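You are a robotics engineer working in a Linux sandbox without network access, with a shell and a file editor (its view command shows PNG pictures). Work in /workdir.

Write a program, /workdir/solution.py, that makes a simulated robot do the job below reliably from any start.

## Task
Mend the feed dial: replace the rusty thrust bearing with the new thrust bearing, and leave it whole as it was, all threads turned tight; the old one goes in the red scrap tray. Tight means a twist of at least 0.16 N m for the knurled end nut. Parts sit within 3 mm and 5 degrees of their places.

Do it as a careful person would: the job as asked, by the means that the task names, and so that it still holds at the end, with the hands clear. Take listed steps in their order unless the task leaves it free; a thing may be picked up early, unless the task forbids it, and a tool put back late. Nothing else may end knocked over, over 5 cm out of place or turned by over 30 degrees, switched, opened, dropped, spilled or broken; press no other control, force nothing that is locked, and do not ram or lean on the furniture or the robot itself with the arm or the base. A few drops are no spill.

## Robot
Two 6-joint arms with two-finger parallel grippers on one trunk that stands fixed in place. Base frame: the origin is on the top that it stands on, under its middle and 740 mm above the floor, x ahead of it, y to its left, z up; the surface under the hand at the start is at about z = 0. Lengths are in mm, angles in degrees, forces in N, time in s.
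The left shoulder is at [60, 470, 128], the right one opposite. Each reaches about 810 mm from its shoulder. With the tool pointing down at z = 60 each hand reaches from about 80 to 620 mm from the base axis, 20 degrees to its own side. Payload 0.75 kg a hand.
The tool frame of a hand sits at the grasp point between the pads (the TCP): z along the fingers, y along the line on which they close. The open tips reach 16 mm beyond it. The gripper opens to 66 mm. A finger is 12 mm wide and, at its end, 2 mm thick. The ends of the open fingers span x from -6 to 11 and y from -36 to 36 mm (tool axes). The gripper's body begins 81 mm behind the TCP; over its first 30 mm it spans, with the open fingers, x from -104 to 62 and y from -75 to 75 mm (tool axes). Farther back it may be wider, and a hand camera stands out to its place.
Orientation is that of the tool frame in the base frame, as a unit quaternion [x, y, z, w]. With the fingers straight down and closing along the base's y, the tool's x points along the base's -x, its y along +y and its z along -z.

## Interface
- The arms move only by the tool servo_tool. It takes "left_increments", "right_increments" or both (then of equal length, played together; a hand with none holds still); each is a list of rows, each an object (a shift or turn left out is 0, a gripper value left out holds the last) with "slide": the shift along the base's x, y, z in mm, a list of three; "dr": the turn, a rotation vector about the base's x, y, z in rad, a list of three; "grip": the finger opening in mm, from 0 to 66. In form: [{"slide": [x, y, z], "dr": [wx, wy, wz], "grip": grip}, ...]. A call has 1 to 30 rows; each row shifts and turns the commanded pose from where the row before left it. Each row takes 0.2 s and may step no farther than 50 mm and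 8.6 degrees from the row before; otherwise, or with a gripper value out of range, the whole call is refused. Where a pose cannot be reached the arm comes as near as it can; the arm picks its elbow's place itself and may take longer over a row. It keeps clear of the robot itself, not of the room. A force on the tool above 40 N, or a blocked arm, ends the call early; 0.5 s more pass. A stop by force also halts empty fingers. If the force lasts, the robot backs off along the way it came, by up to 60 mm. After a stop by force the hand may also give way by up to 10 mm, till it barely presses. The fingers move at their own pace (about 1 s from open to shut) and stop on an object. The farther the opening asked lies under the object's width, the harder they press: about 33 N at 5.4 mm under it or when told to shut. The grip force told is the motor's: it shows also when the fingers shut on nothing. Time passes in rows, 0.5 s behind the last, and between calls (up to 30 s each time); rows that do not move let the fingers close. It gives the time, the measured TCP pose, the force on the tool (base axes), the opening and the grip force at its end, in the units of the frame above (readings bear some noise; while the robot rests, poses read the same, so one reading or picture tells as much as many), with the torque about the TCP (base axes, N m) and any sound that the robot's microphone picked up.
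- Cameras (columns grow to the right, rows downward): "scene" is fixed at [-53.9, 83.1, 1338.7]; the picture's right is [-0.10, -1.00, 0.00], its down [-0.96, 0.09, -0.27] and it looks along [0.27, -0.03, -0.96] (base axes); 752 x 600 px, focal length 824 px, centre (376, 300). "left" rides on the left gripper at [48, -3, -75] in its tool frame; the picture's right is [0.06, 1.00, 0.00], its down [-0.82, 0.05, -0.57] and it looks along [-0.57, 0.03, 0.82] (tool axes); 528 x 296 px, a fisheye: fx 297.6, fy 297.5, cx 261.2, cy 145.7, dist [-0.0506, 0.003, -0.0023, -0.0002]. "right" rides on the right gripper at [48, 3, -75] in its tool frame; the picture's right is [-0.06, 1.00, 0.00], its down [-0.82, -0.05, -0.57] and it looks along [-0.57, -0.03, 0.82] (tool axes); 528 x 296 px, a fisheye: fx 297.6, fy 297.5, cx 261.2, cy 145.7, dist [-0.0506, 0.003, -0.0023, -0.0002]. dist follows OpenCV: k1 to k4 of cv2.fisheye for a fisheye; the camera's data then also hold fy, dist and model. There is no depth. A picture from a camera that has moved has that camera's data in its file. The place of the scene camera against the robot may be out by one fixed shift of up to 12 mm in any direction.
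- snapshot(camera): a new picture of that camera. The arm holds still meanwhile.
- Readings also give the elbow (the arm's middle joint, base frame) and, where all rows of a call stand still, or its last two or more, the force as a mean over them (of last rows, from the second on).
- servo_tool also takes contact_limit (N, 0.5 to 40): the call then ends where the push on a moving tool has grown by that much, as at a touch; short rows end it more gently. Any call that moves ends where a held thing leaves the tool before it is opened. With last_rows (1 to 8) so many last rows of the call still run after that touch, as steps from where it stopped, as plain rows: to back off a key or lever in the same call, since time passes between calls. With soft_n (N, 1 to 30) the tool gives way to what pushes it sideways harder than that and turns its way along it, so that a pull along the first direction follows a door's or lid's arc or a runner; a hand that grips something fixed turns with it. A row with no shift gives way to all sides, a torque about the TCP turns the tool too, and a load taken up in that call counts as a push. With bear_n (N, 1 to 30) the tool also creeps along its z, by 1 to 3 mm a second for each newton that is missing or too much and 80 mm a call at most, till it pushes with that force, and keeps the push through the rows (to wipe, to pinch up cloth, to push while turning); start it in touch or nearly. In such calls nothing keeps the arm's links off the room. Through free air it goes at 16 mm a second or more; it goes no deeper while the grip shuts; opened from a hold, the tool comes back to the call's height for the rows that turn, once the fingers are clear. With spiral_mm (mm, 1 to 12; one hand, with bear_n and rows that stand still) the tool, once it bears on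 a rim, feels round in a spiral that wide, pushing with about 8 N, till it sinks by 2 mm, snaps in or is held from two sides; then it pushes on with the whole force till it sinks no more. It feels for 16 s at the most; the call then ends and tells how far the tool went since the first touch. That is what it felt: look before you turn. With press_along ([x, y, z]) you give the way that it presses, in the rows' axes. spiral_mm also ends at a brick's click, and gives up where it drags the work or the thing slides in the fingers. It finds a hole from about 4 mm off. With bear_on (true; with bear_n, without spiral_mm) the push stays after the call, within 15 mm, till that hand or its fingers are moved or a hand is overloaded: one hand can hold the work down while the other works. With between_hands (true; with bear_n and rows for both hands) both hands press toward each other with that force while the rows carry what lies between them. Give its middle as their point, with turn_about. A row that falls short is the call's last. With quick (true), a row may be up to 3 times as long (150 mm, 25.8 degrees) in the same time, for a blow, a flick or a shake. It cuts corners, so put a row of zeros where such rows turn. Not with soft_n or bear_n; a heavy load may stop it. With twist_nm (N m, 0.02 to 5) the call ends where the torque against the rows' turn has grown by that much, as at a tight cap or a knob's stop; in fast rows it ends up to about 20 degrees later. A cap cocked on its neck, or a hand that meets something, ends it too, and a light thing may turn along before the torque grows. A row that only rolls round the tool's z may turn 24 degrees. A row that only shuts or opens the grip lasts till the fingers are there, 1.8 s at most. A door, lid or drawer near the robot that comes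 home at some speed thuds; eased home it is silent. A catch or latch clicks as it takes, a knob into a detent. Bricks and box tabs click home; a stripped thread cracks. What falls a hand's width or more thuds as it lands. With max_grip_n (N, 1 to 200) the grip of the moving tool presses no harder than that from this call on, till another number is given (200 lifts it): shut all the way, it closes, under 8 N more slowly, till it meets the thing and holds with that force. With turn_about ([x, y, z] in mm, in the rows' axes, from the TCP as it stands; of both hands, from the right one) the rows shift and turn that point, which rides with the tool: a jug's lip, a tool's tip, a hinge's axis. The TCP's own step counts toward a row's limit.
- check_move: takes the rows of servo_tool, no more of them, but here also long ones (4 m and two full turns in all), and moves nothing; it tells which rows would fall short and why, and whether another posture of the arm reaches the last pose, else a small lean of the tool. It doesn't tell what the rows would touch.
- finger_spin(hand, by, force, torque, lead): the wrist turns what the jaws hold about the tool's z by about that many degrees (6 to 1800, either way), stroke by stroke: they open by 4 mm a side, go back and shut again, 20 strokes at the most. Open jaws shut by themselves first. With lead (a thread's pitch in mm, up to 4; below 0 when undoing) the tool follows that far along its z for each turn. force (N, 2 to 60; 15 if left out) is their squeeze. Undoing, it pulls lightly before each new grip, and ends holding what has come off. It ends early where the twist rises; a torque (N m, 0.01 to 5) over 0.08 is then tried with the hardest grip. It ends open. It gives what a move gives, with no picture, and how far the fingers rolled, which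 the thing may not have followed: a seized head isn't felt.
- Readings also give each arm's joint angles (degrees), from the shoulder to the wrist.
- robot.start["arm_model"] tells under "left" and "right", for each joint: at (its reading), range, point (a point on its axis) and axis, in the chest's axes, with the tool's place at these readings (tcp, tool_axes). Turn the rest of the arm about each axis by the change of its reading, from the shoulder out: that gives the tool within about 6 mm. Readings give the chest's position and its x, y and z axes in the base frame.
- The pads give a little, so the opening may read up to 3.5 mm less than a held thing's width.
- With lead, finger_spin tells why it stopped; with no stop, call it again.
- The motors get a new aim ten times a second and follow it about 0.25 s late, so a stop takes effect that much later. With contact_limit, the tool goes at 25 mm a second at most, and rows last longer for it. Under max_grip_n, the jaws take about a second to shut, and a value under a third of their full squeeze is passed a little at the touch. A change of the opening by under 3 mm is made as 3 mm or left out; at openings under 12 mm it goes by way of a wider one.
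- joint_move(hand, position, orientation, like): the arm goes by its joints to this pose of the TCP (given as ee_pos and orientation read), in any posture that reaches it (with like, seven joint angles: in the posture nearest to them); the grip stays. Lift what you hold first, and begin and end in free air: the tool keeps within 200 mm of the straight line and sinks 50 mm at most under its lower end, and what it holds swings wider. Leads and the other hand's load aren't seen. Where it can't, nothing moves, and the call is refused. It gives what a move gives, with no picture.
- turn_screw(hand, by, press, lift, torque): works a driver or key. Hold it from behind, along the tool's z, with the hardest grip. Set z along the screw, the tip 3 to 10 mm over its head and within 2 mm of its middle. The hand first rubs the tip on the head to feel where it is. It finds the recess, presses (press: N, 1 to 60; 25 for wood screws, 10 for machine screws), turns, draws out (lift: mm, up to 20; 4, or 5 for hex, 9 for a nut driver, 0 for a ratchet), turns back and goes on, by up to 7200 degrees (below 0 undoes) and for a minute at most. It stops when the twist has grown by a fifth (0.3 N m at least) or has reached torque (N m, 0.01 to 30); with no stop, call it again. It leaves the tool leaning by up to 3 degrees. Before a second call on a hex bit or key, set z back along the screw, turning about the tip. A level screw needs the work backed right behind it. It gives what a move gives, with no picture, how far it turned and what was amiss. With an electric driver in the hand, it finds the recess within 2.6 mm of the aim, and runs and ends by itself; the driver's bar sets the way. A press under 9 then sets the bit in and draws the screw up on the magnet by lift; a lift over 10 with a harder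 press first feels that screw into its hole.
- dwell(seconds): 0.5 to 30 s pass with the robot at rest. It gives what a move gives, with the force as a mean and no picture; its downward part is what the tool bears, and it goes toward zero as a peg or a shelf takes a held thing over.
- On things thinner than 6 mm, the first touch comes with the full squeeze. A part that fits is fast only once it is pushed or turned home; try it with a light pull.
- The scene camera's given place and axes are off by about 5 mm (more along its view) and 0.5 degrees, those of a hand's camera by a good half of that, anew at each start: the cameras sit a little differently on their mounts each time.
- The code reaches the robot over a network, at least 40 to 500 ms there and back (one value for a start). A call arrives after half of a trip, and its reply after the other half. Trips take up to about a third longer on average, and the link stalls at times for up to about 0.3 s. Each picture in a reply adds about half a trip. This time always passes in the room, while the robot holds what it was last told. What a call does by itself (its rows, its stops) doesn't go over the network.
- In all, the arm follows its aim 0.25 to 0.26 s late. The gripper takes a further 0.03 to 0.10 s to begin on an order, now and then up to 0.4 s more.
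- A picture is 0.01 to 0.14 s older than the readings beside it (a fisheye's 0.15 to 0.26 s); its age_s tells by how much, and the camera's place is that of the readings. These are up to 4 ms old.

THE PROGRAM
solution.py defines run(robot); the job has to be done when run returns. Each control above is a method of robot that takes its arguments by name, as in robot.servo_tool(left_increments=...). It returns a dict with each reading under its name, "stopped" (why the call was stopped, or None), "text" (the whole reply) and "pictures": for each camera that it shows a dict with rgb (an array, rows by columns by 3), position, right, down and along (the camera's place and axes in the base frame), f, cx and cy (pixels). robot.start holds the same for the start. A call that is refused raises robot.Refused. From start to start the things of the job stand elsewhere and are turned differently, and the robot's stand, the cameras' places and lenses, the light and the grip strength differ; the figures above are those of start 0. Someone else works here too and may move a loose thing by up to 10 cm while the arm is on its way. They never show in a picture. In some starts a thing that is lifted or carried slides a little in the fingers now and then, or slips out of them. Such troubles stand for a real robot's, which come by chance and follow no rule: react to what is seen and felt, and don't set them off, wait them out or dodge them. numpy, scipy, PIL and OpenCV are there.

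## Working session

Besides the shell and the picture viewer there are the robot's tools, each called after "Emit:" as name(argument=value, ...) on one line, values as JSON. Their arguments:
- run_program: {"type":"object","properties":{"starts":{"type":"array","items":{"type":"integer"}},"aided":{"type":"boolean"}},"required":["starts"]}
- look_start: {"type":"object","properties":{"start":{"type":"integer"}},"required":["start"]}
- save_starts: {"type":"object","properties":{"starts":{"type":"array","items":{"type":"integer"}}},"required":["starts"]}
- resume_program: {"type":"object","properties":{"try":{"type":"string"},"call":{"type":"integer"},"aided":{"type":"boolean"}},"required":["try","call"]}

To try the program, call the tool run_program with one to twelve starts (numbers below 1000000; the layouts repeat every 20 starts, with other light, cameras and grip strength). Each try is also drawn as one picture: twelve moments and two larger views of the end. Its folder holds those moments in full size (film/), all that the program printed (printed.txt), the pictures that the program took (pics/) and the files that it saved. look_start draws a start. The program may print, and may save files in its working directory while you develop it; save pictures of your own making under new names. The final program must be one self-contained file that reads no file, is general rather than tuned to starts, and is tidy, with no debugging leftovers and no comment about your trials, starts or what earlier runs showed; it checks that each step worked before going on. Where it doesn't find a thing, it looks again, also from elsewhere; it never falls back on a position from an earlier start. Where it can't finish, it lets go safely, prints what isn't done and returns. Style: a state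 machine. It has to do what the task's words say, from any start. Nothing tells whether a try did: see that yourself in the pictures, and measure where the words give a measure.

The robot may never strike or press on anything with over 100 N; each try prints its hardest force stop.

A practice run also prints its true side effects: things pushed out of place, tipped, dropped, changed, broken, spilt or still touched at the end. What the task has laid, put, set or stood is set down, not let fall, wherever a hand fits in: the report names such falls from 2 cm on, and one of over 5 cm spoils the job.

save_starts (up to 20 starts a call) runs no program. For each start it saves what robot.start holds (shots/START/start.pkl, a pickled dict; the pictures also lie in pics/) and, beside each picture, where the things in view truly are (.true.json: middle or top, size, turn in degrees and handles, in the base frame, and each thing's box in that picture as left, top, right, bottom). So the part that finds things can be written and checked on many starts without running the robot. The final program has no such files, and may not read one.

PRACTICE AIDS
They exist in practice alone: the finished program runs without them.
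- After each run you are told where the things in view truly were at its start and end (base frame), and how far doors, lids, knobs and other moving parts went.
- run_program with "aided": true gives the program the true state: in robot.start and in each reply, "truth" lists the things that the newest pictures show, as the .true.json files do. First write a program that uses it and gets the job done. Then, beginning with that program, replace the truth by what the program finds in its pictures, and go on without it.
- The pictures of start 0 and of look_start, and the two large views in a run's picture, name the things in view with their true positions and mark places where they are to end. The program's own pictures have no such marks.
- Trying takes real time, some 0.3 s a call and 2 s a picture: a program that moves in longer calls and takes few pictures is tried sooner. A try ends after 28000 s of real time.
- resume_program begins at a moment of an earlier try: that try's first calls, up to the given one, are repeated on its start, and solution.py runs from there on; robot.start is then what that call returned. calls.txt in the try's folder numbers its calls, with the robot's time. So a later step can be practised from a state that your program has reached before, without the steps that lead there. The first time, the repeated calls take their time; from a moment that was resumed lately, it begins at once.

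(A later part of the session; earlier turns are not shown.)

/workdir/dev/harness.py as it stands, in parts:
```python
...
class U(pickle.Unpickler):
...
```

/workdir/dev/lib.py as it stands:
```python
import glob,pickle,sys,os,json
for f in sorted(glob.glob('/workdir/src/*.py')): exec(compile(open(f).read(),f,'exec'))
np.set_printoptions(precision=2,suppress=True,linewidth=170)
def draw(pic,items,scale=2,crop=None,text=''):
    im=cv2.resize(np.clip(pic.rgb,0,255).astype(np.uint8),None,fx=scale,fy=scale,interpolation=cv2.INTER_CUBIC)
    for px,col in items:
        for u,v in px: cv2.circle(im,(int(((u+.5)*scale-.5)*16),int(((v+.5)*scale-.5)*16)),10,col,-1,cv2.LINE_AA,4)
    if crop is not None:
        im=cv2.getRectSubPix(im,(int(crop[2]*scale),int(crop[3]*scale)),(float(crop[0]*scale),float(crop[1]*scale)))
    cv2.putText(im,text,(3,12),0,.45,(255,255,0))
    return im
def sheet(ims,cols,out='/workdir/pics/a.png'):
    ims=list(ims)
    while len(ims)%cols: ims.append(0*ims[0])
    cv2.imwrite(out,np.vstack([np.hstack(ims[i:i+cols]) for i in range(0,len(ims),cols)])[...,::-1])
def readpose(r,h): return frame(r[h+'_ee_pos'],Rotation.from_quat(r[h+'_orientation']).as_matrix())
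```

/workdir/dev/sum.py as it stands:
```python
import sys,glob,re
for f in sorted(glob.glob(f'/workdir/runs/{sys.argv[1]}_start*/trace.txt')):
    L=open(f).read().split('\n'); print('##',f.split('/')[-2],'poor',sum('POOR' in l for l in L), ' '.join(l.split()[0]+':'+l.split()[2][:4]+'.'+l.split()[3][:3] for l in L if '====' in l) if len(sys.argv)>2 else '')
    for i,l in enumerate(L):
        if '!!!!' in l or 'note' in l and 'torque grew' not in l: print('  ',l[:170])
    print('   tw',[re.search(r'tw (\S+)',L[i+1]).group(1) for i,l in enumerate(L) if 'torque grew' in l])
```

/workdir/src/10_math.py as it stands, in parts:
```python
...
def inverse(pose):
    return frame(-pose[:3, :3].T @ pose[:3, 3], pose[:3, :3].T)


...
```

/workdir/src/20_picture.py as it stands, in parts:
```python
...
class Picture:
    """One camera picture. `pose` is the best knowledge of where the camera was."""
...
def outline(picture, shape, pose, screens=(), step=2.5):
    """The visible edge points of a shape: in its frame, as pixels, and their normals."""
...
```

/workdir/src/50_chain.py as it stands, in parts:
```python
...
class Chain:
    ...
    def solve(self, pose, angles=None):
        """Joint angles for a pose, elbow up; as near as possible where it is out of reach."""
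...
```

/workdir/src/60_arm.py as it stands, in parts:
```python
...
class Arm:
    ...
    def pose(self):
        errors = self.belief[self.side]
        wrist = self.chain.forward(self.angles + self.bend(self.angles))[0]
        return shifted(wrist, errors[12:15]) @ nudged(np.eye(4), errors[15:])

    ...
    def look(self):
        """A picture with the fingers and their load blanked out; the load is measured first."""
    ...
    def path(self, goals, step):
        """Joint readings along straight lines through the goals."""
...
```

```bash
cd /workdir; python3 dev/sum.py 015
```

```text
## 015_start0 poor 7 
   #12    note None ['right hand out of reach, approached as far as the arm can: row 20 (row 20: the arm is stretched; short by 5.0 mm and 4.0 degrees)']
   #12 !!!! Setback('the right arm was stopped on its way')
   #359 !!!! Setback('the new bearing does not go down the spindle')
   #461    note None ['right hand out of reach, approached as far as the arm can: row 20 (row 20: the arm is stretched; short by 9.0 mm and 5.0 degrees)']
   #461 !!!! Setback('the right arm was stopped on its way')
   tw ['0.16']
## 015_start10 poor 14 
   #107    note stopped in row 7 (right hand): the held thing left the tool; the commanded pose is now the measured one ['stopped in row 7 (right hand): the held thing left 
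   #114    note stopped in row 2 (right hand): the arm was blocked (hand on something outside); the commanded pose is now the measured one ['stops so far: 1', 'stopped in ro
   #115    note None ['stops so far: 1']
   #116    note None ['stops so far: 1']
   #117    note None ['stops so far: 1']
   #118    note None ['heard: thud', 'stops so far: 1']
   #118 !!!! Setback('the fingers did not close on the nut')
   #119    note None ['stops so far: 1']
   #120    note None ['stops so far: 1']
   #121    note None ['stops so far: 1']
   #122    note None ['stops so far: 1']
   #123 !!!! Setback('the end nut is not seen on the spindle')
   #124    note None ['stops so far: 1']
   #125    note None ['stops so far: 1']
   #126    note None ['stops so far: 1']
   #127    note None ['stops so far: 1']
   #128 !!!! Setback('the end nut is not seen on the spindle')
   #129    note None ['stops so far: 1']
   #130    note None ['stops so far: 1']
   #131    note None ['stops so far: 1']
   #132    note None ['stops so far: 1']
   #133 !!!! Setback('the end nut is not seen on the spindle')
   #134    note None ['stops so far: 1']
   #135    note None ['stops so far: 1']
   #136    note None ['stops so far: 1']
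   #137    note None ['stops so far: 1']
   #138 !!!! Setback('the end nut is not seen on the spindle')
   #139    note None ['stops so far: 1']
   #140    note None ['stops so far: 1']
   #141    note None ['stops so far: 1']
   #142    note None ['stops so far: 1']
   #143    note None ['stops so far: 1']
   #144 !!!! Setback('the end nut is not seen on the spindle')
   #145    note None ['stops so far: 1']
   #146    note None ['stops so far: 1']
   #147    note None ['stops so far: 1']
   #148    note None ['stops so far: 1']
   #149    note None ['stops so far: 1']
   #150 !!!! Setback('the end nut is not seen on the spindle')
   #151    note None ['stops so far: 1']
   #152    note None ['stops so far: 1']
   #153    note None ['stops so far: 1']
   #154    note None ['stops so far: 1']
   #155    note None ['stops so far: 1']
   #156 !!!! Setback('the end nut is not seen on the spindle')
   #157    note None ['stops so far: 1']
   #158    note None ['stops so far: 1']
   tw []
## 015_start15 poor 5 
   #108    note stopped in row 7 (left hand): the held thing left the tool; the commanded pose is now the measured one ['stopped in row 7 (left hand): the held thing left th
   #113 !!!! Setback('the fingers did not close on the end nut')
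   #151    note stopped in row 8 (left hand): the held thing left the tool; the commanded pose is now the measured one ['stopped in row 8 (left hand): the held thing left th
   #156 !!!! Setback('the fingers did not close on the end nut')
   #183    note stopped in row 8 (left hand): the held thing left the tool; the commanded pose is now the measured one ['stopped in row 8 (left hand): the held thing left th
   #201    note stopped in row 2 (left hand): the arm was blocked (hand on something outside); the commanded pose is now the measured one ['stops so far: 1', 'stopped in row
   #202    note None ['stops so far: 1']
   #203    note None ['stops so far: 1']
   #204    note stopped in row 2 (left hand): the arm was blocked (hand on something outside); the commanded pose is now the measured one ['stops so far: 2', 'stopped in row
   #205    note None ['stops so far: 2']
   #205 !!!! Setback('the fingers did not close on the nut')
   #206    note None ['stops so far: 2']
   #207    note None ['stops so far: 2']
   #208    note None ['stops so far: 2']
   #209    note None ['stops so far: 2']
   #210 !!!! Setback('the end nut is not seen on the spindle')
   #211    note None ['stops so far: 2']
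   #212    note None ['stops so far: 2']
   #213    note None ['stops so far: 2']
   #214    note None ['stops so far: 2']
   #215    note None ['stops so far: 2']
   #216 !!!! Setback('the end nut is not seen on the spindle')
   #217    note None ['stops so far: 2']
   #218    note None ['stops so far: 2']
   #219    note None ['stops so far: 2']
   #220    note None ['stops so far: 2']
   #221 !!!! Setback('the end nut is not seen on the spindle')
   #222    note None ['stops so far: 2']
   #223    note None ['stops so far: 2']
   #224    note None ['stops so far: 2']
   #225    note None ['stops so far: 2']
   #226    note None ['stops so far: 2']
   #227 !!!! Setback('the end nut is not seen on the spindle')
   #228    note None ['stops so far: 2']
   #229    note None ['stops so far: 2']
   #230    note None ['stops so far: 2']
   #231    note None ['stops so far: 2']
   #232 !!!! Setback('the end nut is not seen on the spindle')
   #233    note None ['stops so far: 2']
   #234    note None ['stops so far: 2']
   tw []
## 015_start17 poor 3 
   #401 !!!! Setback('the drum does not go down the spindle')
   tw ['0.19']
## 015_start18 poor 1 
   #17    note None ['right hand out of reach, approached as far as the arm can: row 20 (row 20: the arm is stretched; short by 5.0 mm and 4.0 degrees)']
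   #17 !!!! Setback('the right arm was stopped on its way')
   #32    note None ['right hand out of reach, approached as far as the arm can: row 20 (row 20: the arm is stretched; short by 5.0 mm and 4.0 degrees)']
   #32 !!!! Setback('the right arm was stopped on its way')
   #47    note None ['right hand out of reach, approached as far as the arm can: row 20 (row 20: the arm is stretched; short by 4.0 mm and 4.0 degrees)']
   #47 !!!! Setback('the right arm was stopped on its way')
   #343    note None ['left hand out of reach, approached as far as the arm can: row 26 (row 26: the arm is stretched; short by 5.0 mm and 4.0 degrees)']
   #343 !!!! Setback('the left arm was stopped on its way')
   tw ['0.27']
## 015_start9 poor 23 
   #110    note stopped in row 7 (right hand): the held thing left the tool; the commanded pose is now the measured one ['stopped in row 7 (right hand): the held thing left 
   #119 !!!! Setback('the fingers did not close on the nut')
   #120    note stopped in row 5 (right hand): the held thing left the tool; the commanded pose is now the measured one ['stopped in row 5 (right hand): the held thing left 
   #123 !!!! Setback('the end nut is not seen on the spindle')
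   #129 !!!! Setback('the end nut is not seen on the spindle')
   #134 !!!! Setback('the end nut is not seen on the spindle')
   #139 !!!! Setback('the end nut is not seen on the spindle')
   #144 !!!! Setback('the end nut is not seen on the spindle')
   #149 !!!! Setback('the end nut is not seen on the spindle')
   #154 !!!! Setback('the end nut is not seen on the spindle')
   tw []
```

```bash
cd /workdir; cat > dev/tr.sh <<'E'
#!/bin/bash
# tr.sh RUN from to [grep -v pattern]
awk -v a=$2 -v b=$3 '{n=substr($1,2)+0} n>=a&&n<=b' /workdir/runs/$1/trace.txt | grep -v "${4:-learn share}" | sed -e 's/  */ /g' -e 's/\[ /[/g' -e 's/ \]/]/g' -e 's/ rz -\?0 / /' -e 's/ move / /' | cut -c1-${W:-150}
E
chmod +x dev/tr.sh; grep 'on dial end nut' runs/015_start9/trace.txt | sed 's/  */ /g' | head -12; dev/tr.sh 015_start9 99 120; echo; dev/tr.sh 015_start10 103 118
```

```text
#23 on dial end nut True z 134.7 yaw -0.0 ([370.0, -30.0, 144.0], -90.0, 0)
#42 on dial end nut True z 134.1 yaw 0.0 ([370.0, -30.0, 144.0], -90.0, 0)
#51 on dial end nut True z 135.2 yaw -0.0 ([370.0, -30.0, 145.0], -148.0, 0)
#57 on dial end nut True z 135.5 yaw -0.0 ([370.0, -30.0, 146.0], 152.0, 0)
#66 on dial end nut True z 136.5 yaw -0.0 ([370.0, -30.0, 147.0], 94.0, 0)
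#72 on dial end nut True z 137.0 yaw 0.0 ([370.0, -30.0, 148.0], 37.0, 0)
#80 on dial end nut True z 139.3 yaw -0.0 ([370.0, -30.0, 149.0], -21.0, 0)
#91 on dial end nut True z 138.9 yaw -0.0 ([370.0, -30.0, 150.0], -79.0, 0)
#98 on dial end nut True z 139.6 yaw -0.0 ([370.0, -30.0, 151.0], -140.0, 0)
#104 on dial end nut True z 139.8 yaw -0.0 ([370.0, -30.0, 151.0], 160.0, 0)
#114 on dial end nut True z 140.7 yaw -0.0 ([370.0, -30.0, 151.0], 167.0, 2)
#123 on dial end nut False z 140.7 yaw 0.0 ([452.0, 30.0, 13.0], -73.0, 45)
#99 r settle 2 [-0.3 -2.6 9.4] -> [362.8 -31.3 162.2] yaw -94 lean 0.3 F [14.4, 22.4, 6.1] tw 0.01 w 35.3 
#100 r grip take_nut 1 [0 0 0] -> [362.6 -31.4 162.2] yaw -94 lean 0.4 F [13.5, 18.7, 4.6] tw -0.03 w 26.3 
#101 r roll unscrew 20 [-0.1 -0.1 1.] rz 299 -> [362.8 -32.4 172.] yaw -155 lean 0.7 F [4.7, 6.3, 3.3] tw -0.00 w 26.3 
#102 r grip take_nut 1 [0 0 0] -> [362.9 -32.3 172.] yaw -155 lean 0.8 F [5.6, 7.4, 2.1] tw 0.01 w 35.3 
#103 r roll take_nut 13 [0. 0. 0.] rz -299 -> [362.9 -33.3 171.2] yaw -94 lean 0.5 F [-7.2, -9.6, -5.5] tw -0.03 w 35.3 
#104 on dial end nut True z 139.8 yaw -0.0 ([370.0, -30.0, 151.0], 160.0, 0)
#105 r settle 2 [-0.4 2.2 -18.7] -> [362.9 -31.3 159.1] yaw -94 lean 0.3 F [-3.8, -6.8, -0.8] tw -0.00 w 35.3 
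#106 r settle 2 [0. -1.4 17.9] -> [362.8 -32.2 159.9] yaw -94 lean 0.5 F [8.7, 11.8, -0.6] tw -0.02 w 35.3 
#107 r settle 2 [0.5 1. 2.4] -> [363.3 -31.1 163.4] yaw -94 lean 0.1 F [1.1, 0.6, -5.8] tw -0.03 w 35.3 
#108 r settle 2 [-1.2 -1.8 -3.1] -> [362.8 -32. 162.] yaw -94 lean 0.2 F [5.9, 8.5, -2.0] tw -0.01 w 35.3 
#109 r grip take_nut 1 [0 0 0] -> [362.5 -32.1 162.] yaw -94 lean 0.2 F [5.8, 8.8, -0.1] tw -0.02 w 26.3 
#110 note stopped in row 7 (right hand): the held thing left the tool; the commanded pose is now the measured one ['stopped in row 7 (right hand): the
#110 r roll unscrew 20 [-0.1 -0.1 1.] rz 299 -> [343.9 -21.8 162.3] yaw -4 lean 1.3 F [-1.8, -2.1, -0.8] tw -0.02 w 0.0 
#111 r grip take_nut 1 [0 0 0] -> [342.8 -21.3 162.4] yaw -4 lean 1.2 F [4.7, 8.1, 3.1] tw 0.02 w 35.0 
#113 r roll take_nut 4 [0. 0. 0.] rz -88 -> [329.9 -11.3 155.7] yaw -89 lean 0.7 F [-2.5, 3.4, 2.7] tw -0.24 w 35.0 
#114 on dial end nut True z 140.7 yaw -0.0 ([370.0, -30.0, 151.0], 167.0, 2)
#115 r settle 2 [26.9 -17.6 14.] -> [372.9 -42. 164.] yaw -93 lean 0.7 F [-8.6, -12.0, -6.1] tw -0.03 w 35.0 
#116 r settle 2 [-8.9 9.9 -0.1] rz 4 -> [361.3 -31.1 167.5] yaw -89 lean 0.1 F [-7.6, -11.8, -2.4] tw 0.02 w 35.0 
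#117 r settle 2 [1.6 -2.6 -5.7] -> [361.3 -31.2 163.2] yaw -88 lean 0.1 F [3.7, 5.4, 5.2] tw 0.02 w 35.0 
#118 r settle 2 [1.4 -0.8 0.4] -> [363. -32.2 163.] yaw -89 lean 0.2 F [-8.3, -10.9, -3.1] tw -0.05 w 35.0 
#119 r grip take_nut 1 [0 0 0] -> [363. -31.5 161.] yaw -89 lean 0.2 F [5.5, 7.9, 5.4] tw 0.01 w 7.0 
#119 !!!! Setback('the fingers did not close on the nut')
#119 ==== RECOVER end nut t 195.8
#120 note stopped in row 5 (right hand): the held thing left the tool; the commanded pose is now the measured one ['stopped in row 5 (right hand): the
#120 r creep 5 [0.6 1. 7.3] -> [363.8 -31.9 166.7] yaw -88 lean 1.3 F [7.6, 11.7, 4.5] tw 0.02 w 0.0 
#120 ==== UNSCREW end nut t 197.9

#103 r settle 2 [0.7 0.1 -0.8] -> [320.7 -29.2 164.9] yaw -91 lean 0.1 F [2.1, 2.0, 2.3] tw -0.00 w 35.5 
#104 r settle 2 [0.7 0.1 -0.8] -> [320.4 -28.9 162.2] yaw -90 lean 0.3 F [-8.2, -13.7, -4.4] tw 0.01 w 35.5 
#105 r settle 2 [1.5 -0.5 1.3] -> [322.2 -29.3 162.3] yaw -90 lean 0.3 F [-1.9, -0.7, 1.6] tw 0.04 w 35.5 
#106 r grip take_nut 1 [0 0 0] -> [321.8 -29.1 162.3] yaw -90 lean 0.2 F [-3.0, -5.8, 0.0] tw 0.02 w 26.5 
#107 note stopped in row 7 (right hand): the held thing left the tool; the commanded pose is now the measured one ['stopped in row 7 (right hand): the
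#107 r roll unscrew 20 [-0. 0. 1.] rz 300 -> [302.2 -17.1 162.] yaw -0 lean 1.2 F [6.4, 10.6, 5.1] tw -0.00 w 0.0 
#108 r grip take_nut 1 [0 0 0] -> [300.9 -15.7 160.8] yaw 0 lean 1.3 F [5.6, 11.3, 5.0] tw -0.01 w 35.1 
#110 r roll take_nut 4 [0. 0. 0.] rz -88 -> [291.9 -8.3 155.1] yaw -85 lean 0.7 F [1.8, 9.9, 3.8] tw -0.28 w 35.5 
#111 on dial end nut True z 141.0 yaw 0.0 ([320.0, -30.0, 151.0], 120.0, 0)
#112 r settle 2 [24. -17.4 14.3] -> [290.8 -9.2 155.2] yaw -82 lean 0.9 F [-4.7, 11.3, -9.2] tw -0.41 w 35.1 
#113 r settle 2 [23.4 -17.3 4.5] rz -3 -> [290.7 -9.2 155.3] yaw -81 lean 1.2 F [-2.9, 30.0, -6.5] tw -0.50 w 34.7 
#114 note stopped in row 2 (right hand): the arm was blocked (hand on something outside); the commanded pose is now the measured one ['stops so far: 1
#114 r settle 2 [24.2 -15.9 7.] rz -4 -> [295.2 -11.8 160.4] yaw -81 lean 1.1 F [-8.4, -16.2, -6.2] tw -0.00 w 35.1 
#115 note None ['stops so far: 1']
#115 r settle 2 [21.1 -14.8 7.4] rz -4 -> [295.2 -11. 159.1] yaw -81 lean 1.0 F [7.5, 25.1, 5.4] tw -0.09 w 34.7 
#116 note None ['stops so far: 1']
#116 r settle 2 [20.2 -15.3 4.1] rz -3 -> [295.1 -10.5 159.] yaw -81 lean 0.9 F [5.1, 34.4, 2.9] tw -0.27 w 34.7 
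#117 note None ['stops so far: 1']
#117 r settle 2 [20.7 -14.8 4.1] rz -3 -> [296.2 -10.5 160.3] yaw -81 lean 0.9 F [-12.7, 11.7, -15.6] tw -0.46 w 34.7 
#118 note None ['heard: thud', 'stops so far: 1']
#118 r grip take_nut 1 [0 0 0] -> [357.1 -53.1 170.5] yaw -90 lean 1.6 F [2.4, 3.1, -1.0] tw -0.04 w 0.0 
#118 !!!! Setback('the fingers did not close on the nut')
#118 ==== RECOVER end nut t 229.3
```

```bash
cd /workdir; grep 'on dial end nut\|roll unscrew\|creep unscrew\|creep [0-9]' runs/015_start15/trace.txt | sed 's/  */ /g' | cut -c1-130 | sed -n '14,44p'; echo; grep 'on dial crank\|on dial end nut\|roll tighten' runs/015_start0/trace.txt | sed 's/  */ /g' | cut -c1-130 | tail -22
```

```text
#65 on dial end nut True z 138.8 yaw 0.0 ([320.0, 20.0, 149.0], -46.0, 0)
#67 l roll unscrew 20 [-0. 0. 1.] rz 300 -> [319.2 20.2 164.7] yaw 90 lean 0.5 F [-8.5, 16.6, -6.1] tw 0.06 w 26.1 
#70 on dial end nut True z 139.1 yaw -0.0 ([320.0, 20.0, 150.0], -106.0, 0)
#73 l roll unscrew 20 [-0.1 0. 1. ] rz 299 -> [318.6 19.5 162.1] yaw 90 lean 0.5 F [-5.0, 8.5, -9.7] tw 0.03 w 26.1 
#76 on dial end nut True z 139.9 yaw -0.0 ([320.0, 20.0, 151.0], -165.0, 0)
#79 l roll unscrew 20 [-0. 0. 1.] rz 300 -> [319. 20.1 161.9] yaw 90 lean 0.4 F [-5.8, 8.2, -0.8] tw 0.02 w 26.1 
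#82 on dial end nut True z 140.5 yaw -0.0 ([320.0, 20.0, 151.0], 134.0, 0)
#86 l roll unscrew 20 [-0.1 0. 1. ] rz 299 -> [318.5 21. 171.2] yaw 90 lean 0.7 F [-3.7, 6.1, -6.1] tw 0.03 w 26.1 
#89 on dial end nut True z 140.7 yaw -0.0 ([320.0, 20.0, 151.0], 74.0, 0)
#92 l roll unscrew 20 [-0. 0. 1.] rz 300 -> [318.5 14.8 159.2] yaw 89 lean 0.9 F [-3.3, 6.3, -8.9] tw 0.09 w 25.7 
#95 on dial end nut True z 140.4 yaw 0.0 ([320.0, 20.0, 151.0], 135.0, 0)
#99 l roll unscrew 20 [-0.1 0. 1. ] rz 299 -> [319. 21. 171.4] yaw 90 lean 1.1 F [-4.2, 7.3, -6.5] tw 0.03 w 26.1 
#102 on dial end nut True z 140.2 yaw -0.0 ([320.0, 20.0, 151.0], 76.0, 0)
#108 l roll unscrew 20 [-0.1 0. 1. ] rz 299 -> [337.2 32.9 162.8] yaw -119 lean 0.3 F [4.2, -6.0, 3.0] tw -0.06 w 0.0 
#109 l move creep 1 [ 0.3 -0.6 -0.6] rz 0 -> [337. 32.9 165.2] yaw -119 lean 0.3 F [-9.1, 15.7, -4.9] tw 0.01 w 0.0 
#110 l move creep 2 [0.2 0. 4. ] rz 0 -> [337. 33.3 167.9] yaw -119 lean 0.4 F [-8.0, 14.8, -4.9] tw 0.03 w 0.0 
#111 l move creep 1 [ 0.2 -0.4 3.9] rz 0 -> [337.1 32.8 172.9] yaw -119 lean 0.4 F [-9.0, 15.5, -6.3] tw -0.02 w 0.0 
#114 l move creep 2 [-0. 0. 4.8] rz 0 -> [337.3 32.3 177.6] yaw -119 lean 0.3 F [-8.2, 13.3, -5.2] tw -0.00 w 43.7 
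#117 on dial end nut True z 139.9 yaw 0.0 ([320.0, 20.0, 151.0], 41.0, 0)
#123 l move creep 4 [-0.5 0.6 -5.8] rz -0 -> [321.4 21.6 173.6] yaw -60 lean 0.1 F [11.8, -20.6, 5.9] tw -0.01 w 37.4 
#124 l move creep 3 [ -2.8 -1.5 -10.7] rz 0 -> [319.4 21. 162. ] yaw -60 lean 0.0 F [11.9, -20.0, 4.1] tw -0.01 w 37.4 
#128 on dial end nut True z 140.8 yaw 0.0 ([320.0, 20.0, 151.0], 41.0, 0)
#136 l roll unscrew 20 [-0. 0. 1.] rz 300 -> [318.9 20.8 165. ] yaw 89 lean 0.7 F [-6.3, 11.2, -0.8] tw 0.02 w 26.5 
#139 on dial end nut True z 140.7 yaw 0.0 ([320.0, 20.0, 151.0], -17.0, 0)
#142 l roll unscrew 20 [-0.1 0. 1. ] rz 299 -> [317.7 21.1 176.1] yaw 90 lean 1.2 F [-9.1, 15.7, -6.5] tw 0.02 w 26.1 
#145 on dial end nut True z 141.2 yaw -0.0 ([320.0, 20.0, 151.0], -93.0, 0)
#151 l roll unscrew 20 [-0.1 0. 1. ] rz 299 -> [335.7 32.1 167.7] yaw -104 lean 1.4 F [2.3, -4.5, 2.3] tw -0.04 w 0.0 
#152 l move creep 1 [ 0.4 -0.6 -0.6] rz 0 -> [335.1 32.8 168.6] yaw -104 lean 1.1 F [-7.7, 12.8, -5.1] tw -0.01 w 0.0 
#153 l move creep 2 [ 0.6 -0.7 4. ] rz 0 -> [335.7 32. 174.4] yaw -104 lean 1.2 F [-8.2, 15.5, -5.2] tw -0.00 w 0.0 
#154 l move creep 1 [-0.6 1.2 14. ] rz -0 -> [336.2 30.9 179.4] yaw -104 lean 1.6 F [2.8, -6.2, 1.2] tw -0.06 w 0.0 
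#157 l move creep 1 [-0.2 0.4 -4.1] rz -0 -> [336.2 30.2 177.3] yaw -104 lean 1.9 F [8.7, -14.3, 4.6] tw 0.01 w 43.3 

#117 on dial end nut True z 141.5 yaw -0.0 ([370.0, -30.0, 151.0], 100.0, 0)
#146 on dial crank True z 115.2 yaw -18.7 ([370.0, -36.0, 143.0], -90.0, 0)
#146 on dial crank True z 115.0 yaw -18.3 ([370.0, -36.0, 143.0], -90.0, 0)
#542 on dial crank True z 114.4 yaw -16.2 ([368.0, -36.0, 143.0], -107.0, 0)
#557 on dial crank True z 114.9 yaw -15.4 ([368.0, -36.0, 143.0], -107.0, 0)
#560 on dial crank True z 114.9 yaw -16.1 ([368.0, -36.0, 143.0], -107.0, 0)
#582 on dial end nut True z 141.5 yaw -135.2 ([370.0, -30.0, 151.0], -97.0, 0)
#588 r roll tighten 20 [ 0.1 0. -1. ] rz -299 -> [370.4 -26.3 164.7] yaw -95 lean 1.0 F [-12.3, -19.3, -11.9] tw -0.01 w 27.1 {'tw
#591 on dial end nut True z 140.7 yaw 0.0 ([370.0, -30.0, 150.0], -38.0, 0)
#594 r roll tighten 20 [ 0.1 0. -1. ] rz -299 -> [370.4 -26.2 159.5] yaw -94 lean 0.9 F [-9.6, -12.9, 0.9] tw -0.07 w 27.1 {'twist
#597 on dial end nut True z 141.7 yaw -0.0 ([370.0, -30.0, 149.0], 22.0, 0)
#601 r roll tighten 20 [ 0.1 0. -1. ] rz -299 -> [370.4 -25.6 165.8] yaw -95 lean 1.1 F [-8.7, -14.6, -8.0] tw -0.06 w 27.1 {'twis
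#604 on dial end nut True z 139.7 yaw 0.0 ([370.0, -30.0, 148.0], 83.0, 0)
#609 r roll tighten 20 [ 0.1 0. -1. ] rz -299 -> [370.2 -25.6 161.1] yaw -94 lean 0.8 F [-10.6, -16.1, -8.3] tw -0.04 w 27.1 {'twi
#612 on dial end nut True z 137.9 yaw -0.0 ([370.0, -30.0, 147.0], 142.0, 0)
#616 r roll tighten 20 [ 0.1 0. -1. ] rz -299 -> [370.4 -25.1 159.1] yaw -95 lean 0.9 F [-5.5, -7.7, 0.0] tw 0.01 w 27.1 {'twist_n
#619 on dial end nut True z 137.2 yaw 0.0 ([370.0, -30.0, 146.0], -158.0, 0)
#622 r roll tighten 20 [ 0.1 0. -1. ] rz -299 -> [370.3 -25.2 159.5] yaw -94 lean 0.9 F [-1.5, -3.1, -2.8] tw -0.03 w 27.1 {'twist
#625 on dial end nut True z 136.5 yaw -0.0 ([370.0, -30.0, 145.0], -99.0, 0)
#631 r roll tighten 20 [ 0.1 0. -1. ] rz -299 -> [370.5 -25.5 158.9] yaw -95 lean 0.6 F [3.5, 4.2, -0.5] tw 0.01 w 27.1 {'twist_nm
#634 on dial end nut True z 135.5 yaw 0.0 ([370.0, -30.0, 144.0], -39.0, 0)
#639 r roll tighten 20 [ 0.1 0. -1. ] rz -299 -> [368.4 -23.8 157.6] yaw 147 lean 1.1 F [-8.3, -12.3, 0.8] tw 0.16 w 26.8 {'twist_
```

```bash
cd /workdir; grep -n 'on dial crank' runs/015_start0/trace.txt | head -3 | sed 's/  */ /g'; dev/tr.sh 015_start0 341 359 XXX; echo; dev/tr.sh 015_start17 388 401; grep -n 'SCRAP' runs/015_start18/trace.txt
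```

```text
12:#8 on dial crank True z 116.1 yaw -20.1 ([370.0, -36.0, 143.0], -90.0, 0)
17:#11 on dial crank False z 116.1 yaw -20.1 ([370.0, -36.0, 143.0], -90.0, 0)
31:#18 on dial crank True z 115.6 yaw -16.9 ([370.0, -36.0, 143.0], -90.0, 0)
#341 r settle 2 [1. -0.5 -3.9] -> [371.9 -23.2 176.4] yaw 60 lean 2.4 F [12.7, 19.9, 4.1] tw -0.00 w 33.2 
#342 r settle 2 [0.4 1.8 -10.5] -> [371.6 -23.2 178.8] yaw 60 lean 2.4 F [-12.9, -19.5, -7.9] tw -0.01 w 33.2 
#343 r settle 2 [0.6 1.7 -2.6] -> [372.3 -22.1 177.1] yaw 60 lean 2.3 F [-8.8, -12.8, -4.2] tw -0.01 w 33.2 
#344 load new bearing in hand [3.74 -0.23 17.06] tilt [-2.51 0.13] at [370.96 -24.51 160.07] yaw -29.8 true ([369.0, -30.0, 166.0], 147.0, 2)
#345 r settle 2 [-2.3 -2. 3.1] -> [371.7 -21.7 166.4] yaw 60 lean 2.4 F [15.6, 25.0, 6.2] tw 0.01 w 33.2 
#346 r settle 2 [0.2 -0.1 4.8] -> [370.9 -22.2 168.1] yaw 60 lean 2.3 F [0.2, -0.4, -7.7] tw -0.02 w 33.2 
#347 r settle 2 [0.6 -0. 0.9] -> [370.9 -21.7 169.9] yaw 60 lean 2.5 F [8.2, 12.2, -0.3] tw 0.02 w 33.2 
#348 r settle 2 [1.1 -1. -3.1] -> [373.1 -22.1 169.] yaw 60 lean 2.8 F [14.7, 22.7, 5.5] tw 0.03 w 33.2 
#349 r settle 2 [-1.7 -0.9 0.] -> [372.6 -22.9 169.2] yaw 60 lean 2.5 F [8.5, 12.3, -0.7] tw -0.06 w 33.2 
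#350 r settle 2 [-0.8 0.5 0.] -> [372.2 -23.5 168.9] yaw 60 lean 2.3 F [15.5, 23.6, 5.4] tw -0.01 w 33.2 
#351 r creep 2 [0. 2.3 -3.9] -> [371.3 -21.6 163.6] yaw 60 lean 2.7 F [17.1, 23.8, 4.5] tw 0.03 w 33.2 
#352 r creep 2 [0.4 -0.6 -4.] -> [371. -22. 161.6] yaw 60 lean 2.6 F [14.3, 20.8, 5.6] tw 0.05 w 33.2 
#353 r creep 2 [0.7 -0.2 -4.] -> [370.9 -22.2 156.4] yaw 60 lean 2.4 F [15.7, 23.1, 5.8] tw 0.05 w 33.2 
#354 r creep 1 [0.2 0.4 -2.3] -> [371.2 -21.7 154.7] yaw 60 lean 2.5 F [14.8, 24.3, 4.8] tw 0.02 w 33.2 
#355 r creep 2 [0.3 -0.3 -4.] -> [371.3 -22.2 150.6] yaw 60 lean 2.5 F [14.8, 22.6, 3.9] tw -0.02 w 33.2 
#356 r creep 2 [0.1 0. -4.] -> [371. -22.7 150.4] yaw 60 lean 3.2 F [14.2, 21.9, 5.0] tw 0.01 w 33.2 
#357 r creep 2 [0.6 0.5 -16.4] -> [371.3 -22.7 150.6] yaw 60 lean 3.2 F [7.2, 13.1, 13.6] tw 0.04 w 33.2 
#358 r creep 3 [0. 0.1 -10.] -> [372.9 -22.7 143.5] yaw 60 lean 3.4 F [4.5, 7.6, 5.6] tw 0.04 w 33.2 
#359 r creep 3 [-0.6 0.3 -10.] -> [372.9 -22.7 140.3] yaw 60 lean 3.6 F [7.6, 9.8, 18.7] tw 0.03 w 33.2 
#359 !!!! Setback('the new bearing does not go down the spindle')
#359 ==== RECOVER new bearing t 496.1

#388 r settle 2 [-0.6 0.7 -4.3] -> [370.5 -128.5 175.9] yaw 45 lean 0.8 F [-8.8, -9.6, -5.3] tw -0.04 w 53.6 
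#389 r settle 2 [0.3 -0.6 -1.6] -> [370.5 -128.4 175.7] yaw 45 lean 0.9 F [-2.2, -0.8, 0.3] tw -0.03 w 53.6 
#390 r settle 2 [0.3 -0.7 -1.5] -> [370.2 -129.1 172.5] yaw 45 lean 0.2 F [-8.3, -8.3, -4.8] tw 0.02 w 53.6 
#391 r settle 2 [0.5 -0.3 11.6] -> [371.9 -130.4 173.2] yaw 45 lean 0.2 F [-2.5, -1.7, -8.0] tw 0.04 w 53.6 
#392 r settle 2 [-2.1 -0.5 -2.1] -> [372.1 -130. 173.2] yaw 45 lean 0.3 F [9.7, 9.0, 1.3] tw -0.04 w 53.6 
#393 r settle 2 [-1. 0.6 0.5] -> [371.6 -128.3 173.4] yaw 45 lean 0.6 F [13.3, 13.3, 1.0] tw -0.01 w 53.6 
#394 r creep 2 [-0.7 -0.9 -4.] -> [370.7 -128.4 168.7] yaw 45 lean 0.7 F [13.8, 14.9, 2.0] tw 0.01 w 53.6 
#395 r creep 2 [0.2 -0.8 -4.] -> [369.7 -129.8 165.7] yaw 45 lean 0.5 F [14.1, 14.8, 1.6] tw -0.01 w 53.6 
#396 r creep 2 [1.7 1. -14.5] -> [369.1 -129.7 163.] yaw 45 lean 0.5 F [4.6, 4.6, 3.5] tw -0.02 w 53.6 
#397 r creep 2 [2.6 -0.2 -4.] -> [370.7 -128.5 160.6] yaw 45 lean 0.7 F [0.3, 0.6, 1.9] tw -0.00 w 53.6 
#398 r creep 1 [0.2 -0.8 -1.7] -> [372.7 -129.8 159.2] yaw 45 lean 0.5 F [1.5, 1.0, 3.4] tw -0.03 w 53.6 
#399 r creep 2 [-2.2 1.1 -4.] -> [372.2 -130.1 155.8] yaw 45 lean 0.4 F [1.8, 1.0, 3.9] tw -0.09 w 53.6 
#400 r creep 2 [-1.1 0.7 -4.] -> [372.2 -130.1 155.7] yaw 45 lean 0.9 F [6.2, 5.9, 14.3] tw -0.02 w 53.6 
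#401 r creep 3 [-0.7 0.6 -10.1] -> [372.1 -130. 155.7] yaw 45 lean 1.5 F [2.2, 0.0, 23.6] tw -0.12 w 53.6 
#401 !!!! Setback('the drum does not go down the spindle')
#401 ==== RECOVER drum t 528.7
389:#320 ==== SCRAP rusty bearing t 504.8
```

```bash
cd /workdir; grep 'load new' runs/015_start0/trace.txt | sed 's/  */ /g' | cut -c1-170; grep -h 'load ' runs/015_start1[78]/trace.txt runs/014_start4/trace.txt | sed 's/  */ /g' | awk '{$1="";print}' | sed -e 's/at \[.*true (\[[^]]*\],/ true/' -e 's/in hand//' -e 's/load//' | awk 'NR%3==0' | cut -c1-90; python3 - <<'E'
import cv2,numpy as np,glob
fs=[glob.glob(f'/workdir/runs/015_start0/pics/{n:03d}_*.png') for n in (5,8,344,335)]
print(fs)
ims=[cv2.imread(f[0]) for f in fs if f]
a=cv2.resize(ims[0][170:318,280:544],None,fx=3,fy=3,interpolation=cv2.INTER_CUBIC)
b=[cv2.resize(i[40:188,132:396],None,fx=3,fy=3,interpolation=cv2.INTER_CUBIC) for i in ims[1:]]
while len(b)<3:b.append(0*a)
cv2.imwrite('/workdir/pics/a.png',np.vstack([np.hstack([a,b[0]]),np.hstack(b[1:])]))
E
```

```text
#335 load new bearing in hand [ 3.66 -0.16 17.22] tilt [-2.25 -0.27] at [326.31 -12. 188.37] yaw -30.0 true ([325.0, -17.0, 193.0], 147.0, 0)
#338 load new bearing in hand [ 3.57 -0.15 17.34] tilt [-2.26 -0.19] at [402.12 -53.02 187.89] yaw -29.4 true ([401.0, -59.0, 193.0], 147.0, 2)
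#344 load new bearing in hand [ 3.74 -0.23 17.06] tilt [-2.51 0.13] at [370.96 -24.51 160.07] yaw -29.8 true ([369.0, -30.0, 166.0], 147.0, 2)
#365 load new bearing in hand [ 3.46 -0.19 16.84] tilt [-1.45 -0.38] at [333.19 -4.31 184.38] yaw -30.2 true ([331.0, -10.0, 190.0], 146.0, 3)
#368 load new bearing in hand [ 3.42 -0.16 16.93] tilt [-1.51 -0.25] at [399.77 -55.08 191.73] yaw -29.4 true ([398.0, -62.0, 198.0], 147.0, 2)
#372 load new bearing in hand [ 3.75 -0.32 16.44] tilt [-1.83 -0.6 ] at [370.64 -25.52 157.44] yaw -30.1 true ([369.0, -31.0, 164.0], 146.0, 2)
  lock ring  [ 1.46 -0.12 19. ] tilt [-0.71 -0.01]  true -50.0, 0)
  rusty bearing  [ 2.61 -0.05 19.44] tilt [0.27 0.52]  true -15.0, 0)
  new bearing  [ 2.43 -0.05 18.09] tilt [-2.21 0.28]  true 89.0, 2)
  drum  [ 3.16 0.06 21.9 ] tilt [-0.32 -0.28]  true -90.0, 2)
  drum  [ 3.27 0.06 21.83] tilt [-0.99 -0.76]  true -90.0, 2)
  lock ring  [ 1.81 -0.09 18.79] tilt [-0.43 0.12]  true -90.0, 1)
  crank  [ 1.78 -0.02 20.99] tilt [0.88 0.14]  true -90.0, 1)
  end nut  [-0.17 -0.04 21.41] tilt [-0.46 -0.08]  true 0.0, 1)
  lock ring  [ 1.87 0.04 21.33] tilt [-1.19 -0.75]  true -110.0, 0)
  rusty bearing  [ 1.03 0.12 17.03] tilt [0.76 0.41]  true -91.0, 0)
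  new bearing  [ 3.08 -0.09 16.87] tilt [-2.17 -0.16]  true -75.0, 2)
  drum  [ 3.09 0.08 21.74] tilt [-1.04 -1.06]  true -89.0, 2)
  lock ring  [ 2.06 0.02 19.07] tilt [-2.31 0.07]  true -90.0, 1)
  crank  [ 2.44 -0.04 20.43] tilt [-0.23 0.41]  true -89.0, 1)
  end nut  [ 0.07 -0.08 21.84] tilt [-0.47 0.16]  true 25.0, 1)
  crank  [ 2.63 0.06 22.9 ] tilt [ 0.24 -0.29]  true -132.0, 0)
  rusty bearing  [ 1.05 -0.1 18.79] tilt [ 1.2 -0.03]  true -69.0, 0)
  new bearing  [ 3.42 -0.18 17.57] tilt [-2.2 0.19]  true 77.0, 2)
  drum  [ 2.36 0.1 23.56] tilt [-0.76 -0.05]  true -90.0, 1)
  lock ring  [ 0.72 0.04 18.23] tilt [-1.62 0.55]  true -91.0, 2)
  crank  [ 0.85 -0.11 20.02] tilt [0.7 0.1]  true -90.0, 0)
  end nut  [ 0.29 -0.04 21.35] tilt [-0.14 0.26]  true -53.0, 1)
[[], [], [], []]Traceback (most recent call last):
  File "<stdin>", line 5, in <module>
IndexError: list index out of range
```

View /workdir/pics/a.png

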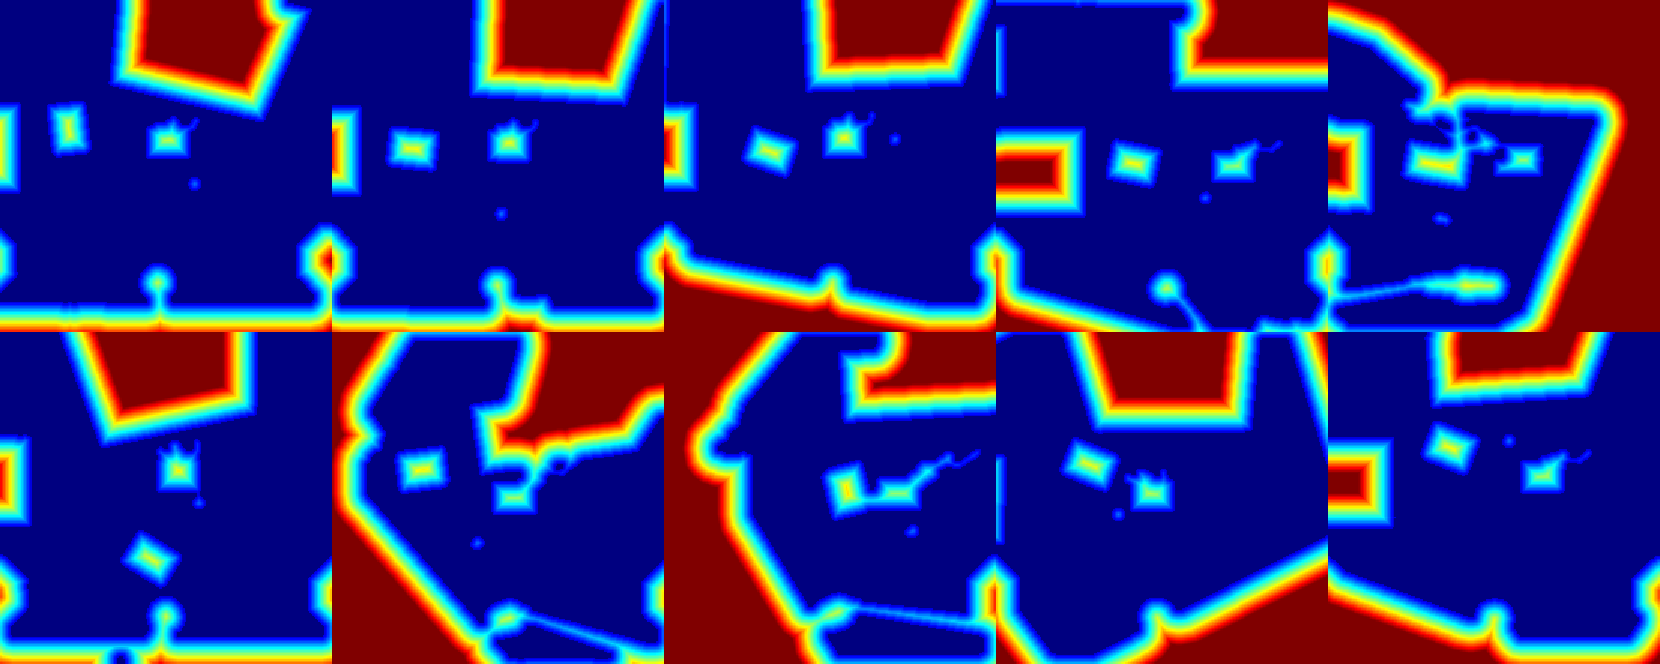

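```bash
cd /workdir; ls runs/015_start0/pics | head -8; ls runs/015_start0/pics | wc -l; ls runs/015_start0/pics | grep png | tr '\n' ' ' | cut -c1-900; grep -c snapshot runs/015_start0/calls.txt
```

```text
000_left.json
000_left.png
000_right.json
000_right.png
000_scene.json
000_scene.png
006_scene.json
006_scene.png
178
000_left.png 000_right.png 000_scene.png 006_scene.png 010_right.png 013_right.png 018_scene.png 022_right.png 025_right.png 029_right.png 033_scene.png 036_right.png 058_right.png 068_right.png 077_right.png 084_right.png 091_right.png 101_right.png 111_right.png 121_right.png 134_right.png 142_right.png 162_right.png 170_right.png 174_right.png 194_right.png 202_right.png 205_right.png 228_right.png 236_right.png 240_right.png 265_right.png 273_right.png 276_right.png 302_right.png 310_right.png 316_left.png 319_left.png 322_left.png 326_left.png 330_left.png 334_left.png 345_left.png 354_left.png 360_right.png 366_right.png 369_right.png 376_right.png 379_right.png 385_right.png 407_right.png 410_right.png 414_right.png 444_right.png 449_right.png 452_right.png 456_right.png 464_right.png 467_right.png 470_right.png 492_right.png 496_right.png 500_right.png 503_right.png 511_right.png
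86
```

```bash
cd /workdir; cat >> dev/harness.py <<'E'
def load(run,call=None):
    fs=sorted(glob.glob(f'/workdir/runs/{run}/job_*.pkl')); f=[x for x in fs if call is None or int(x[-8:-4])<=call][-1]
    return U(open(f,'rb')).load()[0]
def data(run,call):
    snaps=[int(l.split()[0]) for l in open(f'/workdir/runs/{run}/calls.txt') if 'snapshot' in l]
    fs=[f for f in sorted(glob.glob(f'/workdir/runs/{run}/pics/*.png'),key=lambda f:int(f.split('/')[-1].split('_')[0])) if '/000_' not in f]
    f=fs[snaps.index(call)+len(fs)-len(snaps)]; d=json.load(open(f[:-3]+'json')); d['rgb']=cv2.imread(f)[...,::-1].copy(); d['side']=f.split('_')[-1][:-4]; return d
class Replay:
    def __init__(s,d): s.d=d
    def snapshot(s,camera): return {'pictures':{camera:s.d}}
def relook(job,d):
    a=[a for a in job.bench.arms if a.side==d['side']][0]; a.robot=Replay(d); p=Picture(d)
    a.angles=a.chain.solve(p.told@inverse(a.told_mount)); return a
def calls(run,pat): return [int(l.split()[0][1:]) for l in open(f'/workdir/runs/{run}/trace.txt') if pat in l]
E
cat > dev/t4.py <<'E'
import sys; sys.path.insert(0,'/workdir/dev')
from harness import *
ims=[]
for run,pat in (('015_start0','load new'),('015_start17','load new'),('014_start4','load new'),('015_start18','load lock'),('015_start17','load drum'),('015_start18','load rusty')):
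    n=calls(run,pat)[-1 if 'new' not in pat else 1]; job=load(run,n); d=data(run,n); a=relook(job,d); part=a.load; before=part.in_hand.copy(); a.load=None; p=a.look(); a.load=part
    q=a.look(); print(run,pat,before[:3,3],part.in_hand[:3,3],np.degrees(part.in_hand[:2,2]))
    px=outline(p,part.shape,a.pose@part.in_hand,step=5)[1]; c=px.mean(0)
    ims.append(draw(p,[(px,(255,0,0))],3.2,(c[0],c[1],160,160) if 'drum' not in pat else (c[0]+20,c[1]-20,160,160),pat))
sheet(ims,3)
E
python3 dev/t4.py
```

```text
015_start0 load new [ 2.26  0.   18.98] [ 3.47 -0.02 17.56] [-2.17 -0.48]
015_start17 load new [ 3.66  0.   20.04] [ 2.35  0.02 18.1 ] [-1.5   0.73]
014_start4 load new [ 2.8   0.   18.87] [ 3.39 -0.15 17.62] [-2.12 -0.07]
015_start18 load lock [ 2.01  0.   18.98] [ 1.98 -0.04 19.17] [-1.42 -0.3 ]
015_start17 load drum [ 3.16  0.06 21.9 ] [ 3.35  0.04 21.71] [-1.31 -1.17]
015_start18 load rusty [ 1.01  0.   17.36] [ 1.03  0.12 17.03] [0.76 0.41]
```

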